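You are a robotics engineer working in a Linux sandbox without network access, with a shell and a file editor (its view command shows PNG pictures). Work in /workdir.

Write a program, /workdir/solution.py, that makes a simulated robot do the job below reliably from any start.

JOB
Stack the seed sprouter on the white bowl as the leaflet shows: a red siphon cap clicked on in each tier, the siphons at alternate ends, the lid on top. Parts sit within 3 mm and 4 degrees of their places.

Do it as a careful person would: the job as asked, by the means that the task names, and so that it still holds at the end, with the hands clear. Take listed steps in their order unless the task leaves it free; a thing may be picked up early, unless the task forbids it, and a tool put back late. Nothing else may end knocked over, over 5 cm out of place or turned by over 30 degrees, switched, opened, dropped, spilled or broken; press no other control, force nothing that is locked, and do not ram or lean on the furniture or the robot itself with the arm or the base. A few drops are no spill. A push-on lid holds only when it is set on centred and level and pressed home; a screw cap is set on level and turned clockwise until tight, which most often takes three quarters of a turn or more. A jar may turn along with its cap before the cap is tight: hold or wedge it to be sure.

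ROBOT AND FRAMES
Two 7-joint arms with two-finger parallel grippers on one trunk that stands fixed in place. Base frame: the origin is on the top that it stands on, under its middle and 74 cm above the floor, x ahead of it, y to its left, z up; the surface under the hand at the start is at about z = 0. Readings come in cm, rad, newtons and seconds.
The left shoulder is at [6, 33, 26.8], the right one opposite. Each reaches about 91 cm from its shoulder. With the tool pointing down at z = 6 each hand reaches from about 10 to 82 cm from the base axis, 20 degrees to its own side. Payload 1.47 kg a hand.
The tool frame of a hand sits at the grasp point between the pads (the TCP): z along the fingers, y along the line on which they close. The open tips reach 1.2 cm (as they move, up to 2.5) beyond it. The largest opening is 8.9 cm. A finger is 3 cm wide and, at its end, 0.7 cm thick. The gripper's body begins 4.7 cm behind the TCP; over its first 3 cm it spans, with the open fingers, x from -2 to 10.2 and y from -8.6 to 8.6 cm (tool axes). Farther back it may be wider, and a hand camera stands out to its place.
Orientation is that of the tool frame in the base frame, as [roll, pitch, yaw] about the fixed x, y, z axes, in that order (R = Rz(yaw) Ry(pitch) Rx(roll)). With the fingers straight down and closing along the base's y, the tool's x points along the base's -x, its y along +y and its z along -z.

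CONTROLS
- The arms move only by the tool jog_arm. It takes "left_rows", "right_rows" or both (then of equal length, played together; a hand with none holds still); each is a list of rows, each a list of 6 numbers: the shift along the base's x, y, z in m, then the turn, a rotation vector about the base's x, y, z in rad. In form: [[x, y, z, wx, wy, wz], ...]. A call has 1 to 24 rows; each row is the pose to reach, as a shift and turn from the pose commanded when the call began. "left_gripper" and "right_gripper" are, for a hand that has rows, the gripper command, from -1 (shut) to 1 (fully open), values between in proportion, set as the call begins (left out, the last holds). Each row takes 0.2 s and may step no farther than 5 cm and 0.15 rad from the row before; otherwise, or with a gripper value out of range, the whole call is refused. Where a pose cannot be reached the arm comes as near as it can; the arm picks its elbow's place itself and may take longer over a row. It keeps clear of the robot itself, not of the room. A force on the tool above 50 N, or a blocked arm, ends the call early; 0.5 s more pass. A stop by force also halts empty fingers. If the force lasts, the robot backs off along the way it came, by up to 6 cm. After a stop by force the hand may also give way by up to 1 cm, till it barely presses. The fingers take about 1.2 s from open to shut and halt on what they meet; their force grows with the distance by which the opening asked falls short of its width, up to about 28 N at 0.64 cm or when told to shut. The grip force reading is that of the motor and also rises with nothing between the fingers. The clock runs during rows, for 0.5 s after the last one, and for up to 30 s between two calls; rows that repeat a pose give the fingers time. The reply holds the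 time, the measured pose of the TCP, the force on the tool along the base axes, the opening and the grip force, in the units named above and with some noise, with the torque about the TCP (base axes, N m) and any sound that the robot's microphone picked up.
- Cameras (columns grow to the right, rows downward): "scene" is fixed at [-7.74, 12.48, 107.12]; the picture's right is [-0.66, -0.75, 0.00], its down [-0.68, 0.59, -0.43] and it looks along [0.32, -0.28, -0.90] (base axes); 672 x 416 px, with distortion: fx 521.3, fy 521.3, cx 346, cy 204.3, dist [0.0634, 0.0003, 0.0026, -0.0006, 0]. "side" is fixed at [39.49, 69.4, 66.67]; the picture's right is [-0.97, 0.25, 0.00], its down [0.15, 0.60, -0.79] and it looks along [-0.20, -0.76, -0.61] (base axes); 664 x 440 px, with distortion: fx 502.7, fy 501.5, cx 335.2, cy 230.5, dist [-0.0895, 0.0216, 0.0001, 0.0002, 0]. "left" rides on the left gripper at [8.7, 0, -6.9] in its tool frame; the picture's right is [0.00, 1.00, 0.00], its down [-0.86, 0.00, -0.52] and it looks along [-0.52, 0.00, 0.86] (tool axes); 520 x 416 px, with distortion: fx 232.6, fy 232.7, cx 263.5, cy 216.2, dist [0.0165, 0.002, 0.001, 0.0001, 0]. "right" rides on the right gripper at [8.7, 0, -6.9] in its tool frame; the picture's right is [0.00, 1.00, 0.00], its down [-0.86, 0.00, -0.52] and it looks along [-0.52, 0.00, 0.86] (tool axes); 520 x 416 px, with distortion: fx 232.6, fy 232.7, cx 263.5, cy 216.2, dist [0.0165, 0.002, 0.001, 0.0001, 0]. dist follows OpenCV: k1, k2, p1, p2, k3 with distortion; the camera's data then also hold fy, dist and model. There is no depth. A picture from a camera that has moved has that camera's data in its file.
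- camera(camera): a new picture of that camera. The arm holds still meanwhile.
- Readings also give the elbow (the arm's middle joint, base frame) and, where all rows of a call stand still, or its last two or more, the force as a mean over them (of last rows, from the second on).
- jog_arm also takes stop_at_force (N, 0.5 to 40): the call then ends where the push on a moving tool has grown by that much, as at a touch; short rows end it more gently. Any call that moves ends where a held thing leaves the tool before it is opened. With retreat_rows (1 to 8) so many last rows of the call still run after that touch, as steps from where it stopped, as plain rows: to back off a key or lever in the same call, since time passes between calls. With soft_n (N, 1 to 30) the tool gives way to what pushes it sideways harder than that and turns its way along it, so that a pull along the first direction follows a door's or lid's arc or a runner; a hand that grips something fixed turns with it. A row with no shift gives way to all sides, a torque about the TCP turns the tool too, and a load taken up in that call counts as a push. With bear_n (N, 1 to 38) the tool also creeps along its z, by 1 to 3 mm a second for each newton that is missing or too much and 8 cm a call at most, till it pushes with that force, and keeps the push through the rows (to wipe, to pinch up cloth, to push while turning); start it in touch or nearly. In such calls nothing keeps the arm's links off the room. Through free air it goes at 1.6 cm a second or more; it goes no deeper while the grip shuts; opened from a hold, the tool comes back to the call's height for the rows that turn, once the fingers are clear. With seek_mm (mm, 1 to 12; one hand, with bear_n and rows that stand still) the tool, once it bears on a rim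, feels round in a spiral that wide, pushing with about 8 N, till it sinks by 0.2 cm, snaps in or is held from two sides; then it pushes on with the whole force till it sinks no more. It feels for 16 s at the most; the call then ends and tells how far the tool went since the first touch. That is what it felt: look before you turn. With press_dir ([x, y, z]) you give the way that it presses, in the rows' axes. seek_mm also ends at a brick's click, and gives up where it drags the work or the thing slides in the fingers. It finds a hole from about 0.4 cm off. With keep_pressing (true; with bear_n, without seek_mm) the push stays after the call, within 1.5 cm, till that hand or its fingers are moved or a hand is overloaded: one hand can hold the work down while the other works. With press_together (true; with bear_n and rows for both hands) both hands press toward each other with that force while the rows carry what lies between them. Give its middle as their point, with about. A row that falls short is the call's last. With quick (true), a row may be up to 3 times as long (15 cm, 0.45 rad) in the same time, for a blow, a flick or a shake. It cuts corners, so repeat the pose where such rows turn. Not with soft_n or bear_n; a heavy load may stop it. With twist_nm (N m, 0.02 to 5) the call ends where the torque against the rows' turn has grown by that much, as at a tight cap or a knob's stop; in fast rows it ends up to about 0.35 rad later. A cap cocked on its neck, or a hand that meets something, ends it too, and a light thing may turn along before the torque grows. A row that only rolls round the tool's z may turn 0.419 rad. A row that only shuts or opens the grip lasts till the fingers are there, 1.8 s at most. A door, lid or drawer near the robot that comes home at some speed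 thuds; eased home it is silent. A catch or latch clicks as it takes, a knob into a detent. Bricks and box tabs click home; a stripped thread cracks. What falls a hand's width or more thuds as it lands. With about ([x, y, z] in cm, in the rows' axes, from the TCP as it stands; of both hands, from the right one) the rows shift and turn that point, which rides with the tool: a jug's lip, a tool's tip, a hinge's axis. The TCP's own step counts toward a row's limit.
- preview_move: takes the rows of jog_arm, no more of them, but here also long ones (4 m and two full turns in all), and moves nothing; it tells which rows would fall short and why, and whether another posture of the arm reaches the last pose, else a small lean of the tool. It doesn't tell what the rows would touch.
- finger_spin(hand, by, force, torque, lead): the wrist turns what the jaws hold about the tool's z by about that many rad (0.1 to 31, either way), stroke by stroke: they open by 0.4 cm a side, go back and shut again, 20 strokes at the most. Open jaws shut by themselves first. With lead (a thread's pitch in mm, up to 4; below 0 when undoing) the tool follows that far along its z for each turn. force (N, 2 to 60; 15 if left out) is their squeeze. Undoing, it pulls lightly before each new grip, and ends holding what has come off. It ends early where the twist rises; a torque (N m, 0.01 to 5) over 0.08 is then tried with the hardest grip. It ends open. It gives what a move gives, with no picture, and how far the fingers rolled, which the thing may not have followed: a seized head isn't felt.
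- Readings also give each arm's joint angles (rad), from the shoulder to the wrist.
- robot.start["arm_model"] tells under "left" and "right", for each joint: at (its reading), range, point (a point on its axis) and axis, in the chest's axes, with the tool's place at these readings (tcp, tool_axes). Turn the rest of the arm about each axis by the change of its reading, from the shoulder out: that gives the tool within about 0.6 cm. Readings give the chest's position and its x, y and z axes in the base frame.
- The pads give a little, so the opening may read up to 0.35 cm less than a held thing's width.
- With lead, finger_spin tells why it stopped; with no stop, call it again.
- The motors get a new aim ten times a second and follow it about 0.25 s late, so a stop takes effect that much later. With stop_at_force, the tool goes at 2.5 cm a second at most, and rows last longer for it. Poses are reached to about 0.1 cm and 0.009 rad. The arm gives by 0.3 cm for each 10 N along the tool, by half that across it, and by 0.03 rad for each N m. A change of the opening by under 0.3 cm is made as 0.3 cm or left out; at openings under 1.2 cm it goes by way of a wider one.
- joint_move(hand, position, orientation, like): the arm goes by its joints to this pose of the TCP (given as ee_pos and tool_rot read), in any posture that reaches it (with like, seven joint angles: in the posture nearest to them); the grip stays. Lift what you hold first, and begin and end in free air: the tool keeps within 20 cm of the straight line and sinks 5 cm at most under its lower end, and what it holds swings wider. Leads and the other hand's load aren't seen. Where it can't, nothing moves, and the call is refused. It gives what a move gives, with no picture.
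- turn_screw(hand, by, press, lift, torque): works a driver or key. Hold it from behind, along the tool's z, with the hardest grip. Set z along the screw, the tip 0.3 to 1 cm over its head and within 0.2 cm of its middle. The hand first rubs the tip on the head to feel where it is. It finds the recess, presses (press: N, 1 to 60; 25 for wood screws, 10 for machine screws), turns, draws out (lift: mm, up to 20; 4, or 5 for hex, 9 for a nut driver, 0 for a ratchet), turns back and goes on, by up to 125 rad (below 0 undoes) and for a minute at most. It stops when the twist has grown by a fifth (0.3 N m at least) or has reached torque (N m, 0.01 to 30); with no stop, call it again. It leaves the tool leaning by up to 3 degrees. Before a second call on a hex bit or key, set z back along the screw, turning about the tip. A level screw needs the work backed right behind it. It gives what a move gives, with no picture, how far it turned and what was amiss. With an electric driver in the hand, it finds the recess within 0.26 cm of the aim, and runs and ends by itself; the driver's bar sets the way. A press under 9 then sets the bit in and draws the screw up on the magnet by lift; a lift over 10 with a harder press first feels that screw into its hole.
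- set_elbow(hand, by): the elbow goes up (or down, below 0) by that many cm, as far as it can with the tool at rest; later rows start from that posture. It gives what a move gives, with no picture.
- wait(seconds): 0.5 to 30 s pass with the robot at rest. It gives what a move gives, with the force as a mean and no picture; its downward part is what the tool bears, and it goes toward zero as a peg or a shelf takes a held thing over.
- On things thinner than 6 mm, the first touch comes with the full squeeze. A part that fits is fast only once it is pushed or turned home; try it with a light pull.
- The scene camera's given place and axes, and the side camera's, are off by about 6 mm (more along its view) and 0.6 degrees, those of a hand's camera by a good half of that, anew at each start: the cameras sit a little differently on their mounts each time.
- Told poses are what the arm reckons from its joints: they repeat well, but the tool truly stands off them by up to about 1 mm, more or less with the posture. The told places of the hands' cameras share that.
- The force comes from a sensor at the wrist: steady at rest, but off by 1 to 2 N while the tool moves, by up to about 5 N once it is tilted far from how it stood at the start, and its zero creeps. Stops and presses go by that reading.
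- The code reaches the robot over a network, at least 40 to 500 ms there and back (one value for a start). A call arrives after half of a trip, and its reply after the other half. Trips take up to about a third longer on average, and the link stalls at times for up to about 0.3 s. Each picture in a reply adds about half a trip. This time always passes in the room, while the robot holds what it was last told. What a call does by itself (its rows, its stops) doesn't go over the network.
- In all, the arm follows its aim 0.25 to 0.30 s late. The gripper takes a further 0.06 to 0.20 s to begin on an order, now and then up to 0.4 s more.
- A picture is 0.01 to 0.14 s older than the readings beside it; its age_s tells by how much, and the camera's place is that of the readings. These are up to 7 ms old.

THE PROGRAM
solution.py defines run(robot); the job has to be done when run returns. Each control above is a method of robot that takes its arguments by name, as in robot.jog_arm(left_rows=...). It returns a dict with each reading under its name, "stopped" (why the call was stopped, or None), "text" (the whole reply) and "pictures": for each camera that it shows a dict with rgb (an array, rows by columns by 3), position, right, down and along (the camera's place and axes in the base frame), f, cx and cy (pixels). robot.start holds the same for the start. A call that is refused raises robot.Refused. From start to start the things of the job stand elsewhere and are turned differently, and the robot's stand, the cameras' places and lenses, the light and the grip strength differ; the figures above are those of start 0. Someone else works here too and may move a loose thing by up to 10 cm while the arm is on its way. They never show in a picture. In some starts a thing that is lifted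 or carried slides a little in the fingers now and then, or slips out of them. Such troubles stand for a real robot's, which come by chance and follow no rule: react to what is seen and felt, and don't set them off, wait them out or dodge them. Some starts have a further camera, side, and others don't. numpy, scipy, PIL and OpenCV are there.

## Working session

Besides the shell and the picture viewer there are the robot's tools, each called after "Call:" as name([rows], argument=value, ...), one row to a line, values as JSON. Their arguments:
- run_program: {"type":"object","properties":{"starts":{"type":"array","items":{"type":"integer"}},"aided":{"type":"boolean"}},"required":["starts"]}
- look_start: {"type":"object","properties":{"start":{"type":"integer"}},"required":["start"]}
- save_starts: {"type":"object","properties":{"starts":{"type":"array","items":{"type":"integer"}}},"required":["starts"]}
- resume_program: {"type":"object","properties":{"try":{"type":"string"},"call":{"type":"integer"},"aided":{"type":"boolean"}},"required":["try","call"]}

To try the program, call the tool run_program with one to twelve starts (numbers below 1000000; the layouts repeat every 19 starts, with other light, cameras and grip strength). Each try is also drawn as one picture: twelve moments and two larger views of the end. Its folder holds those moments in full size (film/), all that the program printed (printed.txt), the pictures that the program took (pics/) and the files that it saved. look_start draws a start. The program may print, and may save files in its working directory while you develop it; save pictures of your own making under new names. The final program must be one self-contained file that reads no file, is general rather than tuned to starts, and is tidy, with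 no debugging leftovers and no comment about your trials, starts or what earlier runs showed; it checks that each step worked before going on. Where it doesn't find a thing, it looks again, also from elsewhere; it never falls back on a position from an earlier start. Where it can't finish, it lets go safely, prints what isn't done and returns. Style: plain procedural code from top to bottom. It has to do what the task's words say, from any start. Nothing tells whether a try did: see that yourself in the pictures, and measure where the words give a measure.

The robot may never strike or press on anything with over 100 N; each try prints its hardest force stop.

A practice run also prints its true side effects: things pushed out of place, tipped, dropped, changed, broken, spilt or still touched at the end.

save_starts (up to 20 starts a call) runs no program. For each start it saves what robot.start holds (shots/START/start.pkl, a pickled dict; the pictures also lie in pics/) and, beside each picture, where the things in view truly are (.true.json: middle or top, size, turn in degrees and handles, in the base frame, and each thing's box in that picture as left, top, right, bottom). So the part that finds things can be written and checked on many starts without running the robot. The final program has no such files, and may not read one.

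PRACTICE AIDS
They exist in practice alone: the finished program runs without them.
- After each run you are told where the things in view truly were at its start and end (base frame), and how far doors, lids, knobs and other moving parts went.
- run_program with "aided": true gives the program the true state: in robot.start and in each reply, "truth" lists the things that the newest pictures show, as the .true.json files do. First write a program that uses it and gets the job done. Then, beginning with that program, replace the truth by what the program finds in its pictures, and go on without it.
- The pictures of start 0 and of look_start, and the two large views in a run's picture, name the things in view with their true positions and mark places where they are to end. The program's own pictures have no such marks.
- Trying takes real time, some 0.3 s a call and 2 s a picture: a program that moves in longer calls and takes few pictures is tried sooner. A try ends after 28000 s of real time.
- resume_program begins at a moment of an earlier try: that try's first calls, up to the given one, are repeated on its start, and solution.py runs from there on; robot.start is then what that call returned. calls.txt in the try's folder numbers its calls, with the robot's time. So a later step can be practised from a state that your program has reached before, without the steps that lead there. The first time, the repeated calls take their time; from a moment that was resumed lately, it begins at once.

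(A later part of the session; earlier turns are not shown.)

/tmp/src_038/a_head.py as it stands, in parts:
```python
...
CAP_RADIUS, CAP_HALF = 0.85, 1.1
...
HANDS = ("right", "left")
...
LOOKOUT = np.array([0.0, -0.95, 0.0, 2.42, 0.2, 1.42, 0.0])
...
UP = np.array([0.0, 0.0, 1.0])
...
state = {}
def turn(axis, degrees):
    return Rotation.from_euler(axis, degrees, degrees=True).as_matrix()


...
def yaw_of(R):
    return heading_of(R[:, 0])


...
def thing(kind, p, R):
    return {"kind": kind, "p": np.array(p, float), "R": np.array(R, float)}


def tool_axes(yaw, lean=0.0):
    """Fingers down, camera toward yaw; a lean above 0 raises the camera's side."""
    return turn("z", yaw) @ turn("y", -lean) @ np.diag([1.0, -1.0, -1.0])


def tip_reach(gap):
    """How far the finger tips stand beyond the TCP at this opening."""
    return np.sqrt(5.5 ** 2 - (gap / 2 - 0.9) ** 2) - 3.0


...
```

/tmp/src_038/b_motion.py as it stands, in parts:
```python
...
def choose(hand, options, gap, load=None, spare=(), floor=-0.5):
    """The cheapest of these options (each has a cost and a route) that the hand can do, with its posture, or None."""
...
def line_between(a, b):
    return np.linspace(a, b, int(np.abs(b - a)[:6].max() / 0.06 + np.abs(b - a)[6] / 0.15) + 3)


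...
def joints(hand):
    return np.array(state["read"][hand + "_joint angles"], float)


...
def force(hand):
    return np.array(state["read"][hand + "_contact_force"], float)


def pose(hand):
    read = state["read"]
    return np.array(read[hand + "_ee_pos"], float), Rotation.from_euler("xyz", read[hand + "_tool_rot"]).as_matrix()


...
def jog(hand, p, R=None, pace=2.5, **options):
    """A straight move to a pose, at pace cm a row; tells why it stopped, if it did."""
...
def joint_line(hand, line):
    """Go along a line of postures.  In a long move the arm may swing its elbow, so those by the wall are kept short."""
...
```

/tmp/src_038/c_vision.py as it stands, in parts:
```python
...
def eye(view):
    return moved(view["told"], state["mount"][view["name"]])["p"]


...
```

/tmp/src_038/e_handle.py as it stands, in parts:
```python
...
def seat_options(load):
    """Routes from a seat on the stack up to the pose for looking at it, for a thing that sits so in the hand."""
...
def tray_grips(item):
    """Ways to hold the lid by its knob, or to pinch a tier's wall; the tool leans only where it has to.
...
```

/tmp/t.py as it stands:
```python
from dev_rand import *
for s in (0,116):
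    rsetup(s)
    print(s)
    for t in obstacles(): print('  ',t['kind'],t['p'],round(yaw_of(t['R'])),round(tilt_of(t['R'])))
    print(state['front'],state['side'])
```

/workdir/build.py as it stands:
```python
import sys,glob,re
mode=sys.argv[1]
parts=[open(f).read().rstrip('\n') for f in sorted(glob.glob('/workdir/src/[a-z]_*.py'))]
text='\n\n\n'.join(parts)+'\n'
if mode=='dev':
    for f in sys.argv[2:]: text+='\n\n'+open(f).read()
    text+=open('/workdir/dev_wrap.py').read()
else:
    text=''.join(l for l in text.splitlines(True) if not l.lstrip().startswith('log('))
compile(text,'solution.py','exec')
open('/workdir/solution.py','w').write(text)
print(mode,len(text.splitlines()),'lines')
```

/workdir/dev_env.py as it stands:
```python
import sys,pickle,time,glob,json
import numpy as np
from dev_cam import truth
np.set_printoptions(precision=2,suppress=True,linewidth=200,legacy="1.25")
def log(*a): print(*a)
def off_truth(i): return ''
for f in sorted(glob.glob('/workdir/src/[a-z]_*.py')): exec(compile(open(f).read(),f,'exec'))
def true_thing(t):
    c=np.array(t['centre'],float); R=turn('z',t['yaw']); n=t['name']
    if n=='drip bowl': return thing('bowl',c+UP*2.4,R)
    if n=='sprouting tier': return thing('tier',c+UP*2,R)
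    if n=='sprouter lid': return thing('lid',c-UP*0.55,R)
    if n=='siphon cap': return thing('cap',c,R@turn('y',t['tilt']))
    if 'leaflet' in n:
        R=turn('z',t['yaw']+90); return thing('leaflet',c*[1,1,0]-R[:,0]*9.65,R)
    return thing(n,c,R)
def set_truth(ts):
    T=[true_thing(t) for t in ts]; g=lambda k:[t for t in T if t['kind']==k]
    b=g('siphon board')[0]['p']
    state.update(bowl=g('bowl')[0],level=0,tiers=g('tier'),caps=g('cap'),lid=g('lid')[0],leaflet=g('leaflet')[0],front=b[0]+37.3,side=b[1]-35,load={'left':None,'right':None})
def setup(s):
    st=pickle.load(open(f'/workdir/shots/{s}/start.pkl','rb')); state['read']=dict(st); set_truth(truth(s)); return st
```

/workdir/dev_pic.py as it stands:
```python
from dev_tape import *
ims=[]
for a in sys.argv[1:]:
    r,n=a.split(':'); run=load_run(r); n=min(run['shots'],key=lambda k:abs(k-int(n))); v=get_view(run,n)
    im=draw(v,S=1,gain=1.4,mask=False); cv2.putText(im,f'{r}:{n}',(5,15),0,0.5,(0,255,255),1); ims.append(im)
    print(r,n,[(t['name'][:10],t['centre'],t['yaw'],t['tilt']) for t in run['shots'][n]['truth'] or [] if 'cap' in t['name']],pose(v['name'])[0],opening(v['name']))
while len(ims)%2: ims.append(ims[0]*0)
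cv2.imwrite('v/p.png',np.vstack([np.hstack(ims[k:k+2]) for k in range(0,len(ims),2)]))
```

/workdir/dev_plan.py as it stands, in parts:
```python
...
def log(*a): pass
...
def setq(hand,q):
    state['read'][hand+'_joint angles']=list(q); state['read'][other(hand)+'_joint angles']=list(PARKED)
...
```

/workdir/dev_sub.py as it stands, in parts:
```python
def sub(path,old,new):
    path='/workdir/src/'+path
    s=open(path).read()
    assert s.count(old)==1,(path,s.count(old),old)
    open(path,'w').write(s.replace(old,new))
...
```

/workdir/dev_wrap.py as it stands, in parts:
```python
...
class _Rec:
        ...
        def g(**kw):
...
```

```bash
cd /workdir && cat > dev_reach.py <<'E'
from dev_plan import *
setup(0); state.update(failed=[],places=[],clicked=0,astray=None,unreached={'left':[],'right':[]},tiers=[],caps=[],lid=None)
setq('right',LOOKOUT)
capload=thing('cap',[0,0,2.3],np.diag([1.,-1,-1]))
tips=thing("cap", UP * (tip_reach(0) + CAP_HALF), tool_axes(0))
ys=[-18,-15,-12,-9,-6,-3,0,6,12]
print('   ',*['%9d'%y for y in ys])
for x in (13,15,17,19,21):
    row=[]
    for y in ys:
        bad=[0,0,0]
        for yaw in range(0,180,30):
            state['bowl']=thing('bowl',[x,y,4.8],turn('z',yaw+7))
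            okc=okt=okl=True
            for lv in (1,2):
                state['level']=lv
                okc&=any(choose(h,seat_options(capload),1.7) for h in HANDS)
            state['level']=0
            t=thing('tier',[30,0,4.9],np.eye(3))
            opts=[o for g in tray_grips(t)[:22] for o in seat_options(g['load'])]
            okt=any(choose(h,opts,0.3) for h in HANDS)
            state['level']=3
            t=thing('lid',[30,0,1.9],np.eye(3))
            opts=[o for g in tray_grips(t)[:12] for o in seat_options(g['load'])]
            okl=any(choose(h,opts,2.3) for h in HANDS)
            bad=np.add(bad,[not okc,not okt,not okl])
        row.append('%9s'%'/'.join(map(str,bad)))
    print('%3d'%x,*row,flush=True)
E
python dev_reach.py; python - <<'E'
import glob,re,numpy as np
# bowl moves seen
for f in sorted(glob.glob('/workdir/runs/0[234]*/log.txt')):
    s=[l for l in open(f) if l.split('] ',1)[-1].startswith('survey')]
    st=[l for l in open(f) if '   stack [' in l]
    if not s or not st: continue
    m=re.search(r'bowl \[([^\]]*)\]',s[0]); n=re.search(r'stack \[([^\]]*)\]',st[-1])
    if not m: continue
    a=np.array(m.group(1).split(),float)[:2]; b=np.array(n.group(1).split(),float)[:2]
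    if np.linalg.norm(a-b)>2.5: print(f.split('/')[-2],a,np.round(b-a,1),end=' | ')
E
```

```text
          -18       -15       -12        -9        -6        -3         0         6        12
 13     6/6/6     6/6/6     5/1/0     5/0/0     6/2/0     6/3/0     6/3/0     6/2/0     4/1/0
 15     6/6/6     5/2/0     3/0/0     4/0/0     5/0/0     5/1/0     6/1/0     4/0/0     3/1/0
 17     6/4/6     4/1/0     2/0/0     0/0/0     4/0/0     5/0/0     4/0/0     3/0/0     1/0/0
 19     4/0/0     3/0/0     1/0/0     0/0/0     0/0/0     1/0/0     3/0/0     0/0/0     0/0/0
 21     2/0/0     1/0/0     0/0/0     0/0/0     0/0/0     0/0/0     0/0/0     0/0/0     0/0/0
022_start39 [32.4  5.3] [-7.6  0.6] | 022_start44 [33.2 -3.5] [4.9 1.8] | 024_start65 [26.4 11.1] [-9.  -0.7] | 026_start113 [24.8  8.3] [ 7.6 -4.1] | 026_start116 [40.4 -3.9] [-5.9 -0.4] | 027_start132 [25.6  8.5] [ 4.8 -5.8] | 027_start135 [40.4 -4.9] [-6.6  2. ] | 030_start154 [40.4 -4.9] [-6.9  1.3] | 033_start180 [33.2 -5.1] [-9.   2.9] | 038_start230 [40.  -5.1] [-4.5  2.5] | 039_start236 [27.2 11.1] [-6.6 -0.1] | 039_start245 [34.4  2.7] [-5.1 -2.6] | 
```

```bash
cd /workdir && sed -n 60,148p src/b_motion.py; sed -e 's/^setup(0)/src=open("src\/e_handle.py").read().replace("askew < 0.3","askew < 1.3"); import dev_env; exec(src,dev_env.__dict__); seat_options=dev_env.seat_options\nsetup(0)/' dev_reach.py > /tmp/t.py; PYTHONPATH=.:$PYTHONPATH python /tmp/t.py
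```

```text
    """Balls that fill a hand, in the tool frame: place, radius, and the room that each is to keep."""
    tip = tip_reach(gap)
    balls = [(0, 0, -16.5, 4.4, 0.8), (9.3, 0, -8.3, 2.0, 0.5), (6, 0, -10.7, 1.2, 0.5)]
    for s in (-1, 1):
        balls += [(0, 2 * s, -8, 3.3, 0.6), (0, 1.3 * s, -12, 3.7, 0.6), (1.5, 3.6 * s, -6, 1.6, 0.5),
                  (-1.2, 3.6 * s, -6, 1.6, 0.5), (-4.5, 0.8 * s, -9.4, 1.9, 0.4),
                  (0, s * (4 + 0.37 * gap), -4.9, 1.4, 0.4), (0, s * (gap / 2 + 1.3), tip - 4.4, 1.3, 0.3)]
        balls += [(x, s * (gap / 2 + 0.35), tip - 0.35, 0.36, 0.1) for x in (-1.15, -0.4, 0.4, 1.15)]
        balls += [(x, s * (gap / 2 + 0.65), tip - z, 0.66, 0.1) for x in (-0.9, 0, 0.9) for z in (1.7, 2.9)]
    return np.array(balls)


def outline(inset=0.0, per_side=0):
    """Points round the rounded rectangle of bowl, tiers and lid."""
    points = []
    for k, (sx, sy) in enumerate(((1, 1), (-1, 1), (-1, -1), (1, -1))):
        angles = (k + np.linspace(0, 1, 7)) * np.pi / 2
        arc = (CORNER - inset) * np.stack([np.cos(angles), np.sin(angles)], 1)
        points.append(arc + [sx * (HALF_LENGTH - CORNER), sy * (HALF_WIDTH - CORNER)])
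    for k in range(4):
        points[k] = np.vstack([points[k], np.linspace(points[k][-1], points[(k + 1) % 4][0], per_side + 2)[1:-1]])
    return np.vstack(points)


def load_balls(load):
    """Balls round a held thing, whose pose is given in the tool frame."""
    if load["kind"] == "cap":
        return np.array([[*load["p"], 1.0, 0.0]])
    ring = outline(0.5, 4)[::2]
    heights = {-0.5, 0.5 - DEPTH[load["kind"]]}
    points = np.vstack([np.c_[ring, np.full(len(ring), z)] for z in heights]) @ load["R"].T + load["p"]
    return np.c_[points, np.full(len(points), 0.5), np.full(len(points), 0.3)]


def robot_balls(hand, q, gap, load=None):
    """Centres of the balls of an arm, its hand and its load; their radii, room and link numbers."""
    tcp, tool, origins, frames = forward(hand, q)
    links = ARM_BALLS[:, 0].astype(int)
    local = ARM_BALLS[:, 1:4] * [1, MIRROR[hand], 1]
    arm = origins[:, links] + np.einsum("nkij,kj->nki", frames[:, links], local)
    end = hand_balls(gap) if load is None else np.vstack([hand_balls(gap), load_balls(load)])
    centres = np.concatenate([arm, tcp[:, None] + end[:, :3] @ tool.transpose(0, 2, 1)], 1)
    return (centres, np.r_[ARM_BALLS[:, 4], end[:, 3]], np.r_[np.full(len(links), 1.0), end[:, 4]],
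            np.r_[links, np.full(len(end), 7)])


def prism_distance(across, z, bottom, top):
    along = np.maximum(z - top, bottom - z)
    return np.hypot(np.maximum(across, 0), np.maximum(along, 0)) + np.minimum(np.maximum(across, along), 0)


def across_outline(points):
    """Signed distance from the rounded rectangle, as seen from above."""
    a, b = np.abs(points[..., 0]) - HALF_LENGTH + CORNER, np.abs(points[..., 1]) - HALF_WIDTH + CORNER
    return np.hypot(np.maximum(a, 0), np.maximum(b, 0)) + np.minimum(np.maximum(a, b), 0) - CORNER


def distance_to(item, points):
    """Signed distance of points from a thing."""
    v = (points - item["p"]) @ item["R"]
    x, y, z = v[..., 0], v[..., 1], v[..., 2]
    if item["kind"] == "cap":
        return prism_distance(np.hypot(x, y) - CAP_RADIUS, z, -CAP_HALF, CAP_HALF)
    if item["kind"] == "leaflet":
        ramp = (z * LEAFLET_SLOPE - x * LEAFLET_HEIGHT) / np.hypot(LEAFLET_SLOPE, LEAFLET_HEIGHT)
        margin = np.clip(0.2 + z / 7, 0.2, 1.5)
        return np.maximum(np.maximum(ramp, z - LEAFLET_HEIGHT), np.abs(y) - LEAFLET_HALF) - margin
    across = across_outline(v)
    if item["kind"] == "lid":
        knob = prism_distance(np.hypot(x, y) - KNOB_RADIUS, z, 0, KNOB_HEIGHT)
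        return np.minimum(prism_distance(across, z, -DEPTH["lid"], 0), knob)
    if item["kind"] == "stack":
        return prism_distance(across, z, -item["p"][2], 0)
    bottom = -DEPTH[item["kind"]]
    walls = prism_distance(np.abs(across + WALL / 2) - WALL / 2, z, bottom, 0)
    return np.minimum(walls, prism_distance(across, z, bottom, bottom + 0.6))


def stack_parts():
    """The bowl and what has been stacked on it."""
    bowl = state["bowl"]
    if bowl is None:
        return []
    return [bowl] + [tier_seat(level) for level in range(state["level"])]


def solid_stack():
    """The stack as one block, which a travelling hand stays out of."""
    return [{**top, "kind": "stack"} for top in stack_parts()[-1:]]
          -18       -15       -12        -9        -6        -3         0         6        12
 13     6/6/6     6/6/6     5/1/0     4/0/0     5/2/0     6/3/0     6/3/0     5/2/0     4/1/0
 15     6/6/6     4/2/0     3/0/0     3/0/0     4/0/0     5/1/0     6/1/0     4/0/0     3/1/0
 17     6/4/6     4/1/0     2/0/0     0/0/0     3/0/0     4/0/0     4/0/0     2/0/0     1/0/0
 19     4/0/0     3/0/0     0/0/0     0/0/0     0/0/0     0/0/0     1/0/0     0/0/0     0/0/0
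 21     2/0/0     1/0/0     0/0/0     0/0/0     0/0/0     0/0/0     0/0/0     0/0/0     0/0/0
```

```bash
cd /workdir && cat > /tmp/t.py <<'E'
from dev_plan import *
capload=thing('cap',[0,0,2.3],np.diag([1.,-1,-1]))
for s in (0,8,10,11,14,18,15):
    setup(s); state.update(failed=[],places=[],clicked=0,astray=None,unreached={'left':[],'right':[]},tiers=[],caps=[],lid=None)
    setq('right',LOOKOUT); b=dict(state['bowl']); out=[]
    for d in (5,6.5,8,9.5):
        r=''
        for a in (-25,0,25):
            state['bowl']={**b,'p':b['p']-d*turn('z',a)[:,0]}
            ok=True
            for lv in (1,2,3):
                state['level']=lv
                ok&=any(choose(h,seat_options(capload),1.7) for h in HANDS)
            r+='.' if ok else 'X'
        out.append(r)
    print(s,b['p'],round(yaw_of(b['R'])),out,flush=True)
E
PYTHONPATH=.:$PYTHONPATH python /tmp/t.py; grep -n "POST_BALLS" -r src dev_*.py ex*.py | head; python dev_pic.py 039_start236:36
```

```text
0 [23.4 -9.1  4.8] -172 ['...', 'X..', 'XX.', 'XXX']
8 [26.4 11.2  4.8] -37 ['...', 'X..', 'XX.', 'XX.']
10 [23.8  5.   4.8] 103 ['...', '...', '...', '..X']
11 [25.6  9.7  4.8] -99 ['...', '...', '...', '..X']
14 [27.2 -4.8  4.8] 41 ['...', '...', '...', '...']
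18 [24.8  7.6  4.8] 94 ['...', '...', '...', 'X..']
15 [29.4  4.6  4.8] -94 ['...', '...', '...', '...']
src/a_head.py:62:POST_BALLS = np.array([(0, 0, 0, 6), (5, 0, 9, 4.5), (0, 0, 9, 4.5), (-7, 0, 9, 4.5)]
src/c_vision.py:93:    balls = list(zip(POST_BALLS[:, :3], POST_BALLS[:, 3]))
src/b_motion.py:179:    spaces += [ball_gaps(C, slim[:, moving] + SELF_ROOM, balls) for balls in (POST_BALLS, np.c_[rest[0], rest_radii])]
dev_ref.py:12:            D=cdist(C,O)-rad[:,None]-orad; P=cdist(C,POST_BALLS[:,:3])-rad[:,None]-POST_BALLS[:,3]
dev_swing.py:22:                g1=ball_gaps(c[:,mv],rad[mv],np.c_[o[0],orad])[0]; g2=ball_gaps(c[:,mv],rad[mv],POST_BALLS)[0]
dev_swing2.py:17:            B=np.vstack([np.c_[o[0],orad],POST_BALLS])
039_start236 36 [] [32.   28.4  37.68] 8.87
```

```bash
cd /workdir && sed -n 100,262p src/c_vision.py; cat dev_tape.py | head -50
```

```text
def take_picture(name):
    """A picture with maps of how green, white and red it is when set against the table's wood."""
    call("wait", seconds=0.5)
    return read_picture(name, call("camera", camera=name)["pictures"][name])


def read_picture(name, shot):
    p, R = pose(name)
    told = thing("camera", p + R @ CAMERA_PLACE, R @ np.c_[[0, 1, 0], CAMERA_DOWN, CAMERA_ALONG])
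    view = {"name": name, "told": told, "shape": shot["rgb"].shape[:2],
            "focal": np.array([shot["f"], shot.get("fy", shot["f"])]), "centre": np.array([shot["cx"], shot["cy"]]),
            "dist": np.array(shot.get("dist", np.zeros(5)), float)}
    view["near"] = past_hand(view, name)
    view["free"] = past_robot(view, name)
    rgb = cv2.GaussianBlur(np.asarray(shot["rgb"], np.float32), (0, 0), 0.7)
    if name not in state["wood"]:
        pixels = project(view, ground_grid(10, 60, -45, 50, 1.0, 0.0))
        colours = np.stack([sample(rgb[..., k], pixels) for k in range(3)], -1)[sample(view["free"], pixels) > 0.5]
        colours = (colours + 1) / (colours[:, :1] + 1)
        warm = colours[(colours[:, 1] < 0.97) & (colours[:, 1] > 0.55)]
        state["wood"][name] = np.median(warm[warm[:, 2] <= np.percentile(warm[:, 2], 75)], axis=0)
    r, g, b = np.moveaxis(rgb / state["wood"][name], -1, 0)
    plain = 0.68 * r + 0.32 * b
    view["bright"] = r
    view["blue"] = np.log((b + 6) / (r + 6))
    view["amount"] = {"green": g - plain, "white": b - r, "red": (r - g) / np.sqrt(r + g + 20)}
    green = np.clip((np.log((g + 6) / (plain + 6)) - 0.08) / 0.2, 0, 1)
    view["share"] = {"green": green, "white": np.clip((view["blue"] - 0.06) / 0.2, 0, 1) * (1 - green),
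                     "red": np.clip((np.log((r + 6) / (g + 6)) - 0.1) / 0.4, 0, 1)}
    return view


def hide(view, items):
    """The same picture with these things blanked out."""
    mask = view["free"].copy()
    for item in items:
        if item is not None:
            cover(view, mask, placed(item, corners(item["kind"]) * 1.04))
    return {**view, "free": mask}


def ground_grid(x0, x1, y0, y1, cell, z):
    y, x = np.meshgrid(np.arange(y0, y1, cell), np.arange(x0, x1, cell))
    return np.stack([x, y, np.full(x.shape, z)], -1)


def from_above(views, colour, grid):
    """How much of a colour the points of a grid show (0.5 where no picture has them), and which are seen."""
    total, weight = np.zeros((2,) + grid.shape[:-1], np.float32)
    for view in views:
        pixels = project(view, grid)
        steep = np.abs(unit(grid - eye(view))[..., 2]) ** 12 * (sample(view["free"], pixels) > 0.99)
        total += steep * sample(view["share"][colour], pixels)
        weight += steep
    return np.where(weight > 0, total / (weight + 1e-20), 0.5).astype(np.float32), weight > 0


# ---------------------------------------------------------------- fitting outlines

def hull_points(view, item, local):
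    """Points of a thing evenly along the outline that these corners make in a picture, and the outline's normals."""
    v = in_camera(view, placed(item, local))
    flat = v[:, :2] / np.maximum(v[:, 2:], 0.5)
    a = cv2.convexHull(flat.astype(np.float32), returnPoints=False)[:, 0]
    b = np.roll(a, -1)
    length = np.linalg.norm(flat[b] - flat[a], axis=1)
    ends = np.cumsum(length)
    along = np.linspace(0, ends[-1], 48 if item["kind"] == "cap" else 180, endpoint=False)
    k = np.searchsorted(ends, along, side="right")
    share = ((ends[k] - along) / length[k] / v[a[k], 2])[:, None]
    share /= share + ((along - ends[k] + length[k]) / length[k] / v[b[k], 2])[:, None]
    return local[b[k]] + share * (local[a[k]] - local[b[k]]), unit(flat[b[k]] - flat[a[k]])[:, ::-1] * [1, -1]


def contour(view, item, rim_only):
    """Where a thing's colour ends in a picture; a tier's glossy wall shows no green at a grazing angle."""
    local = corners(item["kind"])
    if item["kind"] == "cap":
        points, normals = hull_points(view, item, local)
        use = (points[:, 2] < 0.1 - CAP_HALF) | (not rim_only)
        return points[use], normals[use]
    rim, low = hull_points(view, item, local[:len(outline())]), hull_points(view, item, local)
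    points, normals = np.vstack([rim[0], low[0]]), np.vstack([rim[1], low[1]])
    outward = unit(np.sign(points) * np.maximum(np.abs(points) - [HALF_LENGTH - CORNER, HALF_WIDTH - CORNER, 9], 0))
    facing = (unit((eye(view) - item["p"]) @ item["R"] - points) * outward).sum(1)
    grazing, plain = (0.17, 0.32) if item["kind"] == "tier" else (0.0, -0.1)
    use = np.where(np.arange(len(points)) < len(rim[0]), facing < grazing,
                   (facing > plain) & (points[:, 2] < -1e-6) & (not rim_only))
    return points[use], normals[use]


def edge_points(view, item, reach, rim_only):
    """Where a thing's outline runs in a picture: its own points, their pixels and normals, and how many were sought."""
    points, normals = contour(view, item, rim_only)
    pixels = project(view, placed(item, points))
    use = (sample(view["free"], pixels + 3 * normals) > 0.99) & (sample(view["free"], pixels - 3 * normals) > 0.99)
    points, pixels, normals = points[use], pixels[use], normals[use]
    steps = np.arange(-reach - 4, reach + 4.1, 0.25)
    across = pixels[:, None] + steps[:, None] * normals[:, None]
    colour = COLOUR[item["kind"]]
    share = sample(view["share"][colour], across)
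    profile = share if reach > 2 else sample(view["amount"][colour], across)
    fall = -gaussian_filter1d(profile, 3, axis=1, order=1)
    fall *= (sample(view["free"], across) > 0.99) * (1 - 0.4 * (steps / reach) ** 2 * (reach > 2))
    best = fall[:, 16:-16].argmax(1) + 16
    rows = np.arange(len(best))
    before, peak, after = fall[rows, best - 1], fall[rows, best], fall[rows, best + 1]
    offset = steps[best] + 0.125 * np.clip((after - before) / np.maximum(2 * peak - before - after, 1e-6), -1, 1)
    good = (share[rows, best - 8] - share[rows, best + 12] > 0.25) & (peak >= np.maximum(before, after))
    return points[good], (pixels + offset[:, None] * normals)[good], normals[good], len(points)


def edge_errors(view, item, edges):
    points, pixels, normals, _ = edges
    return ((project(view, placed(item, points)) - pixels) * normals).sum(1)


def softened(errors, scale):
    """Errors far over the scale count less and less."""
    return np.sign(errors) * scale * np.sqrt(np.log1p((errors / scale) ** 2))


def fit(views, item, doubt, reaches=(12, 6, 3, 2, 2), rim_only=False, frame=None):
    """Lay a thing's outline on the pictures' edges; doubt tells how far each of its six freedoms may be off.

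    The result also holds the share of the outline that was found, and how well that fixes its place.
    """
    doubt = np.array(doubt, float)
    blur = BLUR * (2.4 if item["kind"] == "cap" else 1)
    change = np.zeros(7)        # the seventh is how far blur and shade shift all edges outward

    def errors(x):
        now = moved(item, x[:6] * doubt, frame)
        return np.concatenate([edge_errors(view, now, e) + blur * x[6] for view, e in zip(views, edges)])

    for reach in reaches:
        edges = [edge_points(view, moved(item, change[:6] * doubt, frame), reach, rim_only) for view in views]
        solution = least_squares(lambda x: np.r_[softened(errors(x), max(0.6, reach / 3)), x], change, max_nfev=25)
        change = solution.x
    left = np.abs(errors(change))
    J = solution.jac[:-7, :6][left < 1]
    spread = np.sqrt(np.diag(np.linalg.inv(J.T @ J + np.eye(6)))) * doubt
    sought = max(sum(e[3] for e in edges), 8 if item["kind"] == "cap" else 20)
    return {**moved(item, change[:6] * doubt, frame), "found": (left < 1).sum() / sought, "edges": edges,
            "error": np.minimum(np.r_[left, np.abs(change)], 2).mean(), "spread": np.linalg.norm(spread[:3])}


def best_change(view, item, changes, frame, rim_only):
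    """Of these changes, the one that best lays a thing's outline on the edge of its colour."""
    points, normals = contour(view, item, rim_only)
    pixels = project(view, np.array([placed(moved(item, change, frame), points) for change in changes]))
    share, score = view["share"][COLOUR[item["kind"]]], 0.0
    for width in (2, 4) if item["kind"] == "cap" else (3, 8):
        inner, outer = pixels - width * normals, pixels + width * normals
        seen = sample(view["free"], inner) * sample(view["free"], outer)
        score += (sample(share, inner) - sample(share, outer)) * seen
    return changes[score.sum(1).argmax()]


def fit_mount(hand, bowl, sightings):
    """Correct a hand camera's told place from the bowl's rim in several pictures.
from dev_env import *
import re,os
def logname(d): return 'log.txt' if os.path.exists(d+'/log.txt') else 'printed.txt'
def load_run(d):
    d=glob.glob(f'/workdir/runs/{d}*')[0]
    tape=pickle.load(open(d+'/tape.pkl','rb'))
    pngs=[f for f in sorted(glob.glob(d+'/pics/*.png'),key=lambda f:int(os.path.basename(f).split('_')[0])) if not os.path.basename(f).startswith('000_')]
    k=0; shots={}; read={}
    for n,(name,kw,r) in enumerate(tape):
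        if isinstance(r,str): continue
        if name!='camera': read={**read,**r}
        else:
            shots[n]=dict(file=pngs[k],cam=kw['camera'],shot=r['pictures'][kw['camera']],read=read,truth=r.get('truth')); k+=1
    mounts={'left':np.zeros(6),'right':np.zeros(6)}
    for l in open(d+'/'+logname(d if 'd' in dir() else run['dir'])):
        m=re.search(r'mount (\w+) \[(.*?)\] \[(.*?)\]',l)
        if m: mounts[m[1]]=np.r_[[float(x) for x in m[2].split()],np.radians([float(x) for x in m[3].split()])]
    run=dict(dir=d,tape=tape,shots=shots,mounts=mounts,wood={})
    for h in HANDS:
        get_view(run,min(n for n in shots if shots[n]['cam']==h))
    return run
def get_view(run,n):
    s=run['shots'][n]; state.update(read=dict(s['read']),mount=run['mounts'],wood=run['wood'])
    rgb=cv2.imread(s['file'])[...,::-1]
    assert int(rgb.astype(np.int64).sum())==s['shot']['rgb'],(n,s['file'])
    v=read_picture(s['cam'],{**s['shot'],'rgb':rgb}); v['rgb']=rgb; v['truth']=[true_thing(t) for t in s['truth'] or []]
    return v
def draw(v,items=(),edges=None,S=2,gain=1.0,mask=True):
    im=cv2.resize(np.clip(v['rgb'][...,::-1]*gain,0,255).astype(np.uint8),None,fx=S,fy=S,interpolation=cv2.INTER_CUBIC)
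    P=lambda px:np.round(((px+0.5)*S-0.5)*16).astype(np.int32)
    if mask:
        cs,_=cv2.findContours(cv2.resize(v['free'],None,fx=S,fy=S,interpolation=cv2.INTER_NEAREST).astype(np.uint8),cv2.RETR_LIST,cv2.CHAIN_APPROX_SIMPLE); cv2.drawContours(im,cs,-1,(255,128,0),1)
    for it,col in zip(items,[(0,255,255),(255,0,255),(255,255,0),(0,0,255)]*3):
        c=corners(it['kind']); n=32 if it['kind']=='cap' else 28
        for ring in c.reshape(-1,n,3):
            ring=np.vstack([np.linspace(a,b,6) for a,b in zip(ring,np.roll(ring,-1,0))])
            for q in P(project(v,placed(it,ring)))[::2]: cv2.circle(im,tuple(int(x) for x in q),8,col,-1,cv2.LINE_AA,4)
    if edges is not None:
        for q in P(edges[1]): cv2.circle(im,tuple(int(x) for x in q),24,(0,0,255),-1,cv2.LINE_AA,4)
    return im
def near(v,kind,p):
    return min([t for t in v['truth'] if t['kind']==kind],key=lambda t:np.linalg.norm(t['p']-p))
def recal(run):
    txt=open(run['dir']+'/'+logname(d if 'd' in dir() else run['dir'])).read()
    for end,hand in [(int(m[1]),m[2]) for m in re.finditer(r'\[(\d+) \d+s\]\s+mount (\w+)',txt)]:
        sight=[]
        for n in [n for n in sorted(run['shots']) if n<=end and run['shots'][n]['cam']==hand][-6:]:
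            v=get_view(run,n); b=[t for t in v['truth'] if t['kind']=='bowl'][0]
            sight.append((v,fit([v],b,(2,2,1,.02,.02,.2),rim_only=True)['edges'][0]))
        fit_mount(hand,b,sight)
```

```bash
cd /workdir && diff -r src /tmp/src_038 && python build.py final && awk 'length>120' solution.py | wc -l; python /tmp/u.py; python -m pyflakes solution.py 2>&1 | head; grep -n -i -E "log\(|open\(|pickle|truth|trial|start [0-9]|debug|TODO|aided" solution.py | grep -v "np.log" ; grep -n "print(" solution.py; grep -n "^ *#" solution.py | grep -v -e "-----" | cut -c1-150
```

```text
final 1998 lines
0
unused globals {'run'}
python3.13: No module named pyflakes
155:        todo = np.flatnonzero(miss > 5e-4)
156:        if not len(todo):
158:        tcp, tool, origins, frames = forward(hand, q[todo])
160:        error = np.hstack([(p[todo] - tcp) / 25, Rotation.from_matrix(R[todo] @ tool.transpose(0, 2, 1)).as_rotvec()])
163:        q[todo] += step * np.minimum(1, 0.5 / (np.abs(step).max(1, keepdims=True) + 1e-9))
164:        miss[todo] = np.abs(error).max(1)
1945:        print("An action was broken off:", trouble)
1998:    print("Not done: " + ", ".join(step[0] for step in steps) + "." if steps else "The sprouter is stacked.")
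30:# How far a standing thing's place (cm) and turn (rad) may be off a rough sighting.
33:# The same for a held thing, along and about the tool's axes.
38:# Where to aim, off the measured seat, as long as a part does not go in.
54:# Balls that fill the right arm (the left one mirrors it): link, place in the link's frame, radius.
61:# The post between the arms, as balls in the base frame.
81:# What the program knows: the newest readings, the cameras' corrections and the things on the table.
446:    # Else grow random branches from both ends till they meet.
1322:    # Next to an arm's foot a leaning hand comes in aslant.
1696:            # A cap that lies against something is taken by the edge of the pads.
1703:    # Next to a board's edge the finger tips have to stay above the board.
1818:        # A cap that has only brushed the spigot slides on at the next push.
1979:        # the cameras: the wood's colour in each, and how each sits off its told place
1981:        # the things; astray is one that lies unseated on the stack, places are where tiers and lid have stood
1983:        # the stack: tiers on it, caps clicked home, a cap on the top spigot, its axis, the side of its blue dot
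1985:        # grips and postures that did not work
1987:    # Till the walls are seen, the arms go no farther out than they stand at the start.
```

```bash
cd /workdir && sed -n 300,464p src/b_motion.py | grep -v "^ *log("
```

```text
    start = joints(hand)
    scene = (gap, load, obstacles() + solid_stack(), travel_height(load), joints(other(hand)))
    least = np.minimum(clearances(hand, np.array([start, goal]), *scene).min(0) - 0.05, 0)

    def free(a, b):
        line = line_between(a, b)
        line = np.linspace(a, b, 2 * len(line) - 1)
        ends = np.minimum(np.arange(len(line)), np.arange(len(line))[::-1])
        return (clearances(hand, line, *scene) > least + np.minimum(0.05 * ends, 0.4)[:, None]).all()

    paths = simple_paths(hand, start, goal)
    if load is not None:
        paths = sorted(paths + arched_paths(hand, start, goal), key=lambda path: loftiness(hand, [start] + path))
    for path in paths:
        if all(free(a, b) for a, b in zip([start] + path, path)):
            return path
    # Else grow random branches from both ends till they meet.
    tool = forward(hand, np.array([start, goal]))[1]
    random = np.random.default_rng(1)
    trees = [[[start]], [[goal]]]
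    for k in range(400):
        grow, meet = trees[k % 2], trees[1 - k % 2]
        base = grow[random.integers(len(grow))]
        via = base[-1] + random.uniform(0, 0.6) * (meet[0][0] - base[-1]) + random.normal(0, 0.35, 7)
        via = np.clip(via, JOINT_MIN + JOINT_SPARE, JOINT_MAX - JOINT_SPARE)
        _, axes, origins, _ = forward(hand, via)
        if origins[0, :, 2].max() < 78 and axes[0, 2, 2] < max(-0.75, *tool[:, 2, 2]) and free(base[-1], via):
            grow.append(base + [via])
            near = min(meet, key=lambda branch: np.abs(branch[-1] - via).sum() + len(branch))
            if free(via, near[-1]):
                path = grow[-1] + near[::-1]
                return (path[::-1] if k % 2 else path)[1:]
    return None


# ---------------------------------------------------------------- moving

def call(control, **arguments):
    """Use a control; keep its readings and what was heard."""
    reply = getattr(state["robot"], control)(**arguments)
    state["read"].update(reply)
    state["heard"] += str(reply.get("heard", ""))
    return reply


def joints(hand):
    return np.array(state["read"][hand + "_joint angles"], float)


def opening(hand):
    return state["read"][hand + "_finger_gap"]


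def force(hand):
    return np.array(state["read"][hand + "_contact_force"], float)


def pose(hand):
    read = state["read"]
    return np.array(read[hand + "_ee_pos"], float), Rotation.from_euler("xyz", read[hand + "_tool_rot"]).as_matrix()


def set_gap(hand, gap):
    command = float(np.clip(2 * gap / WIDE - 1, -1, 1))
    for _ in range(2):
        if gap == 0 or abs(opening(hand) - gap) > 0.3:
            call("jog_arm", **{hand + "_rows": [[0.0] * 6], hand + "_gripper": command})
        if gap == 0 and state["read"][hand + "_grasp_force"] > 10:
            break


def jog(hand, p, R=None, pace=2.5, **options):
    """A straight move to a pose, at pace cm a row; tells why it stopped, if it did."""
    p0, R0 = pose(hand)
    shift = (p - p0) / 100
    rotation = np.zeros(3) if R is None else Rotation.from_matrix(R @ R0.T).as_rotvec()
    count = int(np.clip(np.ceil(max(np.linalg.norm(p - p0) / pace, np.linalg.norm(rotation) / 0.1)), 1, 24))
    rows = [(np.r_[shift, rotation] * (k + 1) / count).tolist() for k in range(count)]
    return call("jog_arm", **{hand + "_rows": rows}, **options)["stopped"]


def elbow(hand, q):
    return forward(hand, q)[2][0, 3]


def settle(hand, p, R):
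    """Go to a near pose as exactly as the arm can; give up if it swings its elbow to get there."""
    expected = elbow(hand, inverse(hand, p[None], R[None], joints(hand)[None], 20)[0])
    for _ in range(3):
        now, axes = pose(hand)
        if np.linalg.norm(now - p) < 0.04 and angle_between(axes, R) < 0.3:
            break
        if jog(hand, p, R, pace=1.5) or np.linalg.norm(elbow(hand, joints(hand)) - expected) > 1.2:
            return False
    return np.linalg.norm(pose(hand)[0] - p) < 0.3


def lower(hand, p, R, touch=3.5, way=UP):
    """Go down to a pose, the last of it slowly, and stop at a touch; gives how far short the hand stays."""
    stopped = None
    if pose(hand)[0][2] - p[2] > 1.7:
        stopped = jog(hand, p + way * 1.2, R, pace=0.35, stop_at_force=touch + 1)
    if not stopped:
        stopped = jog(hand, p, R, pace=0.12, stop_at_force=touch)
    return pose(hand)[0][2] - p[2]


def rise(hand, by, pace=1.5):
    return jog(hand, pose(hand)[0] + UP * by, pace=pace)


def come_clear(hand):
    """Go straight up till the hand and its load are clear of all things."""
    for _ in range(8):
        gap, load = opening(hand), state["load"][hand]
        missing = travel_height(load) + 0.2 - lowest(*pose(hand), gap, load)
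        centres, radii, _, links = robot_balls(hand, joints(hand), gap, load)
        rooms = [(distance_to(block, centres) - radii)[0, links == 7].min() for block in solid_stack()]
        if missing < 0 and all(room > 0.7 for room in rooms):
            break
        rise(hand, max(missing + 0.6, 2.0), pace=1.2)


def joint_line(hand, line):
    """Go along a line of postures.  In a long move the arm may swing its elbow, so those by the wall are kept short."""
    tcp, tool = forward(hand, line)[:2]
    centres, radii = robot_balls(hand, line, WIDE)[:2]
    straight = np.linalg.norm(tcp - np.linspace(tcp[0], tcp[-1], len(tcp)), axis=1).max() < 10
    straight &= min(tcp[0, 2], tcp[-1, 2]) - tcp[:, 2].min() < 3
    short = len(line) <= 8
    if short or (straight and (centres[..., 1] - radii).min() > state["side"] + 6):
        try:
            return not call("joint_move", hand=hand, position=tcp[-1].tolist(), like=line[-1].tolist(),
                            orientation=Rotation.from_matrix(tool[-1]).as_euler("xyz").tolist())["stopped"]
        except state["robot"].Refused:
            if short:
                return not jog(hand, tcp[-1], tool[-1], pace=1.5) and np.linalg.norm(pose(hand)[0] - tcp[-1]) < 0.6
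    half = len(line) // 2
    return joint_line(hand, line[:half + 1]) and joint_line(hand, line[half:])


def go_to(hand, goal):
    """Take the hand, and what it holds, to a posture through free air."""
    if np.abs(joints(hand) - goal).max() < 0.03:
        return True
    come_clear(hand)
    path = find_path(hand, goal, opening(hand), state["load"][hand])
    done = path is not None and all(joint_line(hand, line_between(joints(hand), q)) for q in path)
    return done


def travel(plan):
    """Park the other arm and go to a plan's posture."""
    idle = other(plan["hand"])
    if np.abs(joints(idle) - PARKED).max() > 0.2 and not (go_to(idle, LOOKOUT) and go_to(idle, PARKED)):
        return False
    if go_to(plan["hand"], plan["posture"]):
        return True
    state["unreached"][plan["hand"]].append(plan["posture"])
    return False
```

```bash
cd /workdir && grep -n -A3 -B1 "done = path" src/b_motion.py; grep -n -A2 "stopped = jog(hand, p, R, pace=0.12" src/b_motion.py; cat > /tmp/v.py <<'E'
import ast
t=ast.parse(open('solution.py').read())
for f in [n for n in ast.walk(t) if isinstance(n,ast.FunctionDef)]:
    st={};ld={}
    for n in ast.walk(f):
        if isinstance(n,ast.Name):
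            (st if isinstance(n.ctx,ast.Store) else ld).setdefault(n.id,[]).append(n.lineno)
    for k in st:
        if k!='_' and (k not in ld or max(st[k])>max(ld[k])): print(f.name,k,st[k],ld.get(k))
    for a in f.args.args:
        if a.arg not in ld: print('unused arg',f.name,a.arg)
    for a,b in zip(f.body,f.body[1:]):
        if isinstance(b,ast.Return) and isinstance(b.value,ast.Name) and isinstance(a,ast.Assign) and isinstance(a.targets[0],ast.Name) and a.targets[0].id==b.value.id: print('assign-return',f.name)
E
python /tmp/v.py
```

```text
450-    log("NO PATH", hand, joints(hand), goal) if path is None else None
451:    done = path is not None and all(joint_line(hand, line_between(joints(hand), q)) for q in path)
452-    log("OFF POSTURE", hand, goal, joints(hand)) if done and np.abs(joints(hand) - goal).max() > 0.3 else None
453-    return done
454-
404:        stopped = jog(hand, p, R, pace=0.12, stop_at_force=touch)
405-    log("   lowered", pose(hand)[0] - p, force(hand), bool(stopped))
406-    return pose(hand)[0][2] - p[2]
loftiness a [425] [424, 424]
loftiness b [425] [424, 424]
lower stopped [529, 531, 533] [532]
assign-return go_to
fit_mount off [863] [862]
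fit_mount view [863] [862]
fit_mount edges [863] [862]
fit_cap view [953, 946, 947] [946, 947, 952]
fit_cap spot [953, 946] [946, 952]
aim hand [1035] [1034, 1034]
look_down up [1047] [1046, 1046]
look_down x [1047] [1046, 1046]
look_down y [1047] [1046, 1046]
inspect_cap hands [1266] [1262]
put_back R [1434, 1423, 1427] [1424, 1429, 1429, 1424]
check_load pitch [1455] [1454]
tray_grips swing [1527] [1526, 1526]
tray_grips side [1531] [1530]
tray_grips way [1531] [1530, 1530]
tray_grips ahead [1531] [1530]
bring_cap hands [1882, 1899, 1893] [1884]
bring_cap cap [1899, 1893] [1886, 1890, 1884, 1887, 1889, 1884, 1895, 1889, 1891]
errors off [863] [862]
errors view [863] [862]
errors edges [863] [862]
misfit view [953] [952]
misfit spot [953] [952]
```

```bash
cd /workdir && python - <<'E'
from dev_sub import sub
sub('b_motion.py','''    stopped = None
    if pose(hand)[0][2] - p[2] > 1.7:
        stopped = jog(hand, p + way * 1.2, R, pace=0.35, stop_at_force=touch + 1)
    if not stopped:
        stopped = jog(hand, p, R, pace=0.12, stop_at_force=touch)
    log("   lowered", pose(hand)[0] - p, force(hand), bool(stopped))
''','''    high = pose(hand)[0][2] - p[2] > 1.7
    if not (high and jog(hand, p + way * 1.2, R, pace=0.35, stop_at_force=touch + 1)):
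        jog(hand, p, R, pace=0.12, stop_at_force=touch)
    log("   lowered", pose(hand)[0] - p, force(hand))
''')
sub('b_motion.py','''    done = path is not None and all(joint_line(hand, line_between(joints(hand), q)) for q in path)
    log("OFF POSTURE", hand, goal, joints(hand)) if done and np.abs(joints(hand) - goal).max() > 0.3 else None
    return done
''','''    return path is not None and all(joint_line(hand, line_between(joints(hand), q)) for q in path)
''')
E
sed -i 's/\btodo\b/unmet/g' src/b_motion.py && python build.py final && awk 'length>120' solution.py; python /tmp/u.py; sed -n 150,167p solution.py
```

```text
final 1995 lines
unused globals {'run'}
def inverse(hand, p, R, q, rounds):
    """Joint angles near q that reach the poses p, R, and which of them do."""
    q = np.array(q, float)
    miss = np.ones(len(q))
    for _ in range(rounds):
        unmet = np.flatnonzero(miss > 5e-4)
        if not len(unmet):
            break
        tcp, tool, origins, frames = forward(hand, q[unmet])
        axes = np.where((np.arange(7) % 2 == 1)[:, None], frames[..., 1], MIRROR[hand] * frames[..., 2])
        error = np.hstack([(p[unmet] - tcp) / 25, Rotation.from_matrix(R[unmet] @ tool.transpose(0, 2, 1)).as_rotvec()])
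        J = np.concatenate([np.cross(axes, tcp[:, None] - origins) / 25, axes], 2)
        step = (J @ np.linalg.solve(J.transpose(0, 2, 1) @ J + 1e-3 * np.eye(6), error[..., None]))[..., 0]
        q[unmet] += step * np.minimum(1, 0.5 / (np.abs(step).max(1, keepdims=True) + 1e-9))
        miss[unmet] = np.abs(error).max(1)
    return q, miss < 2e-3
```

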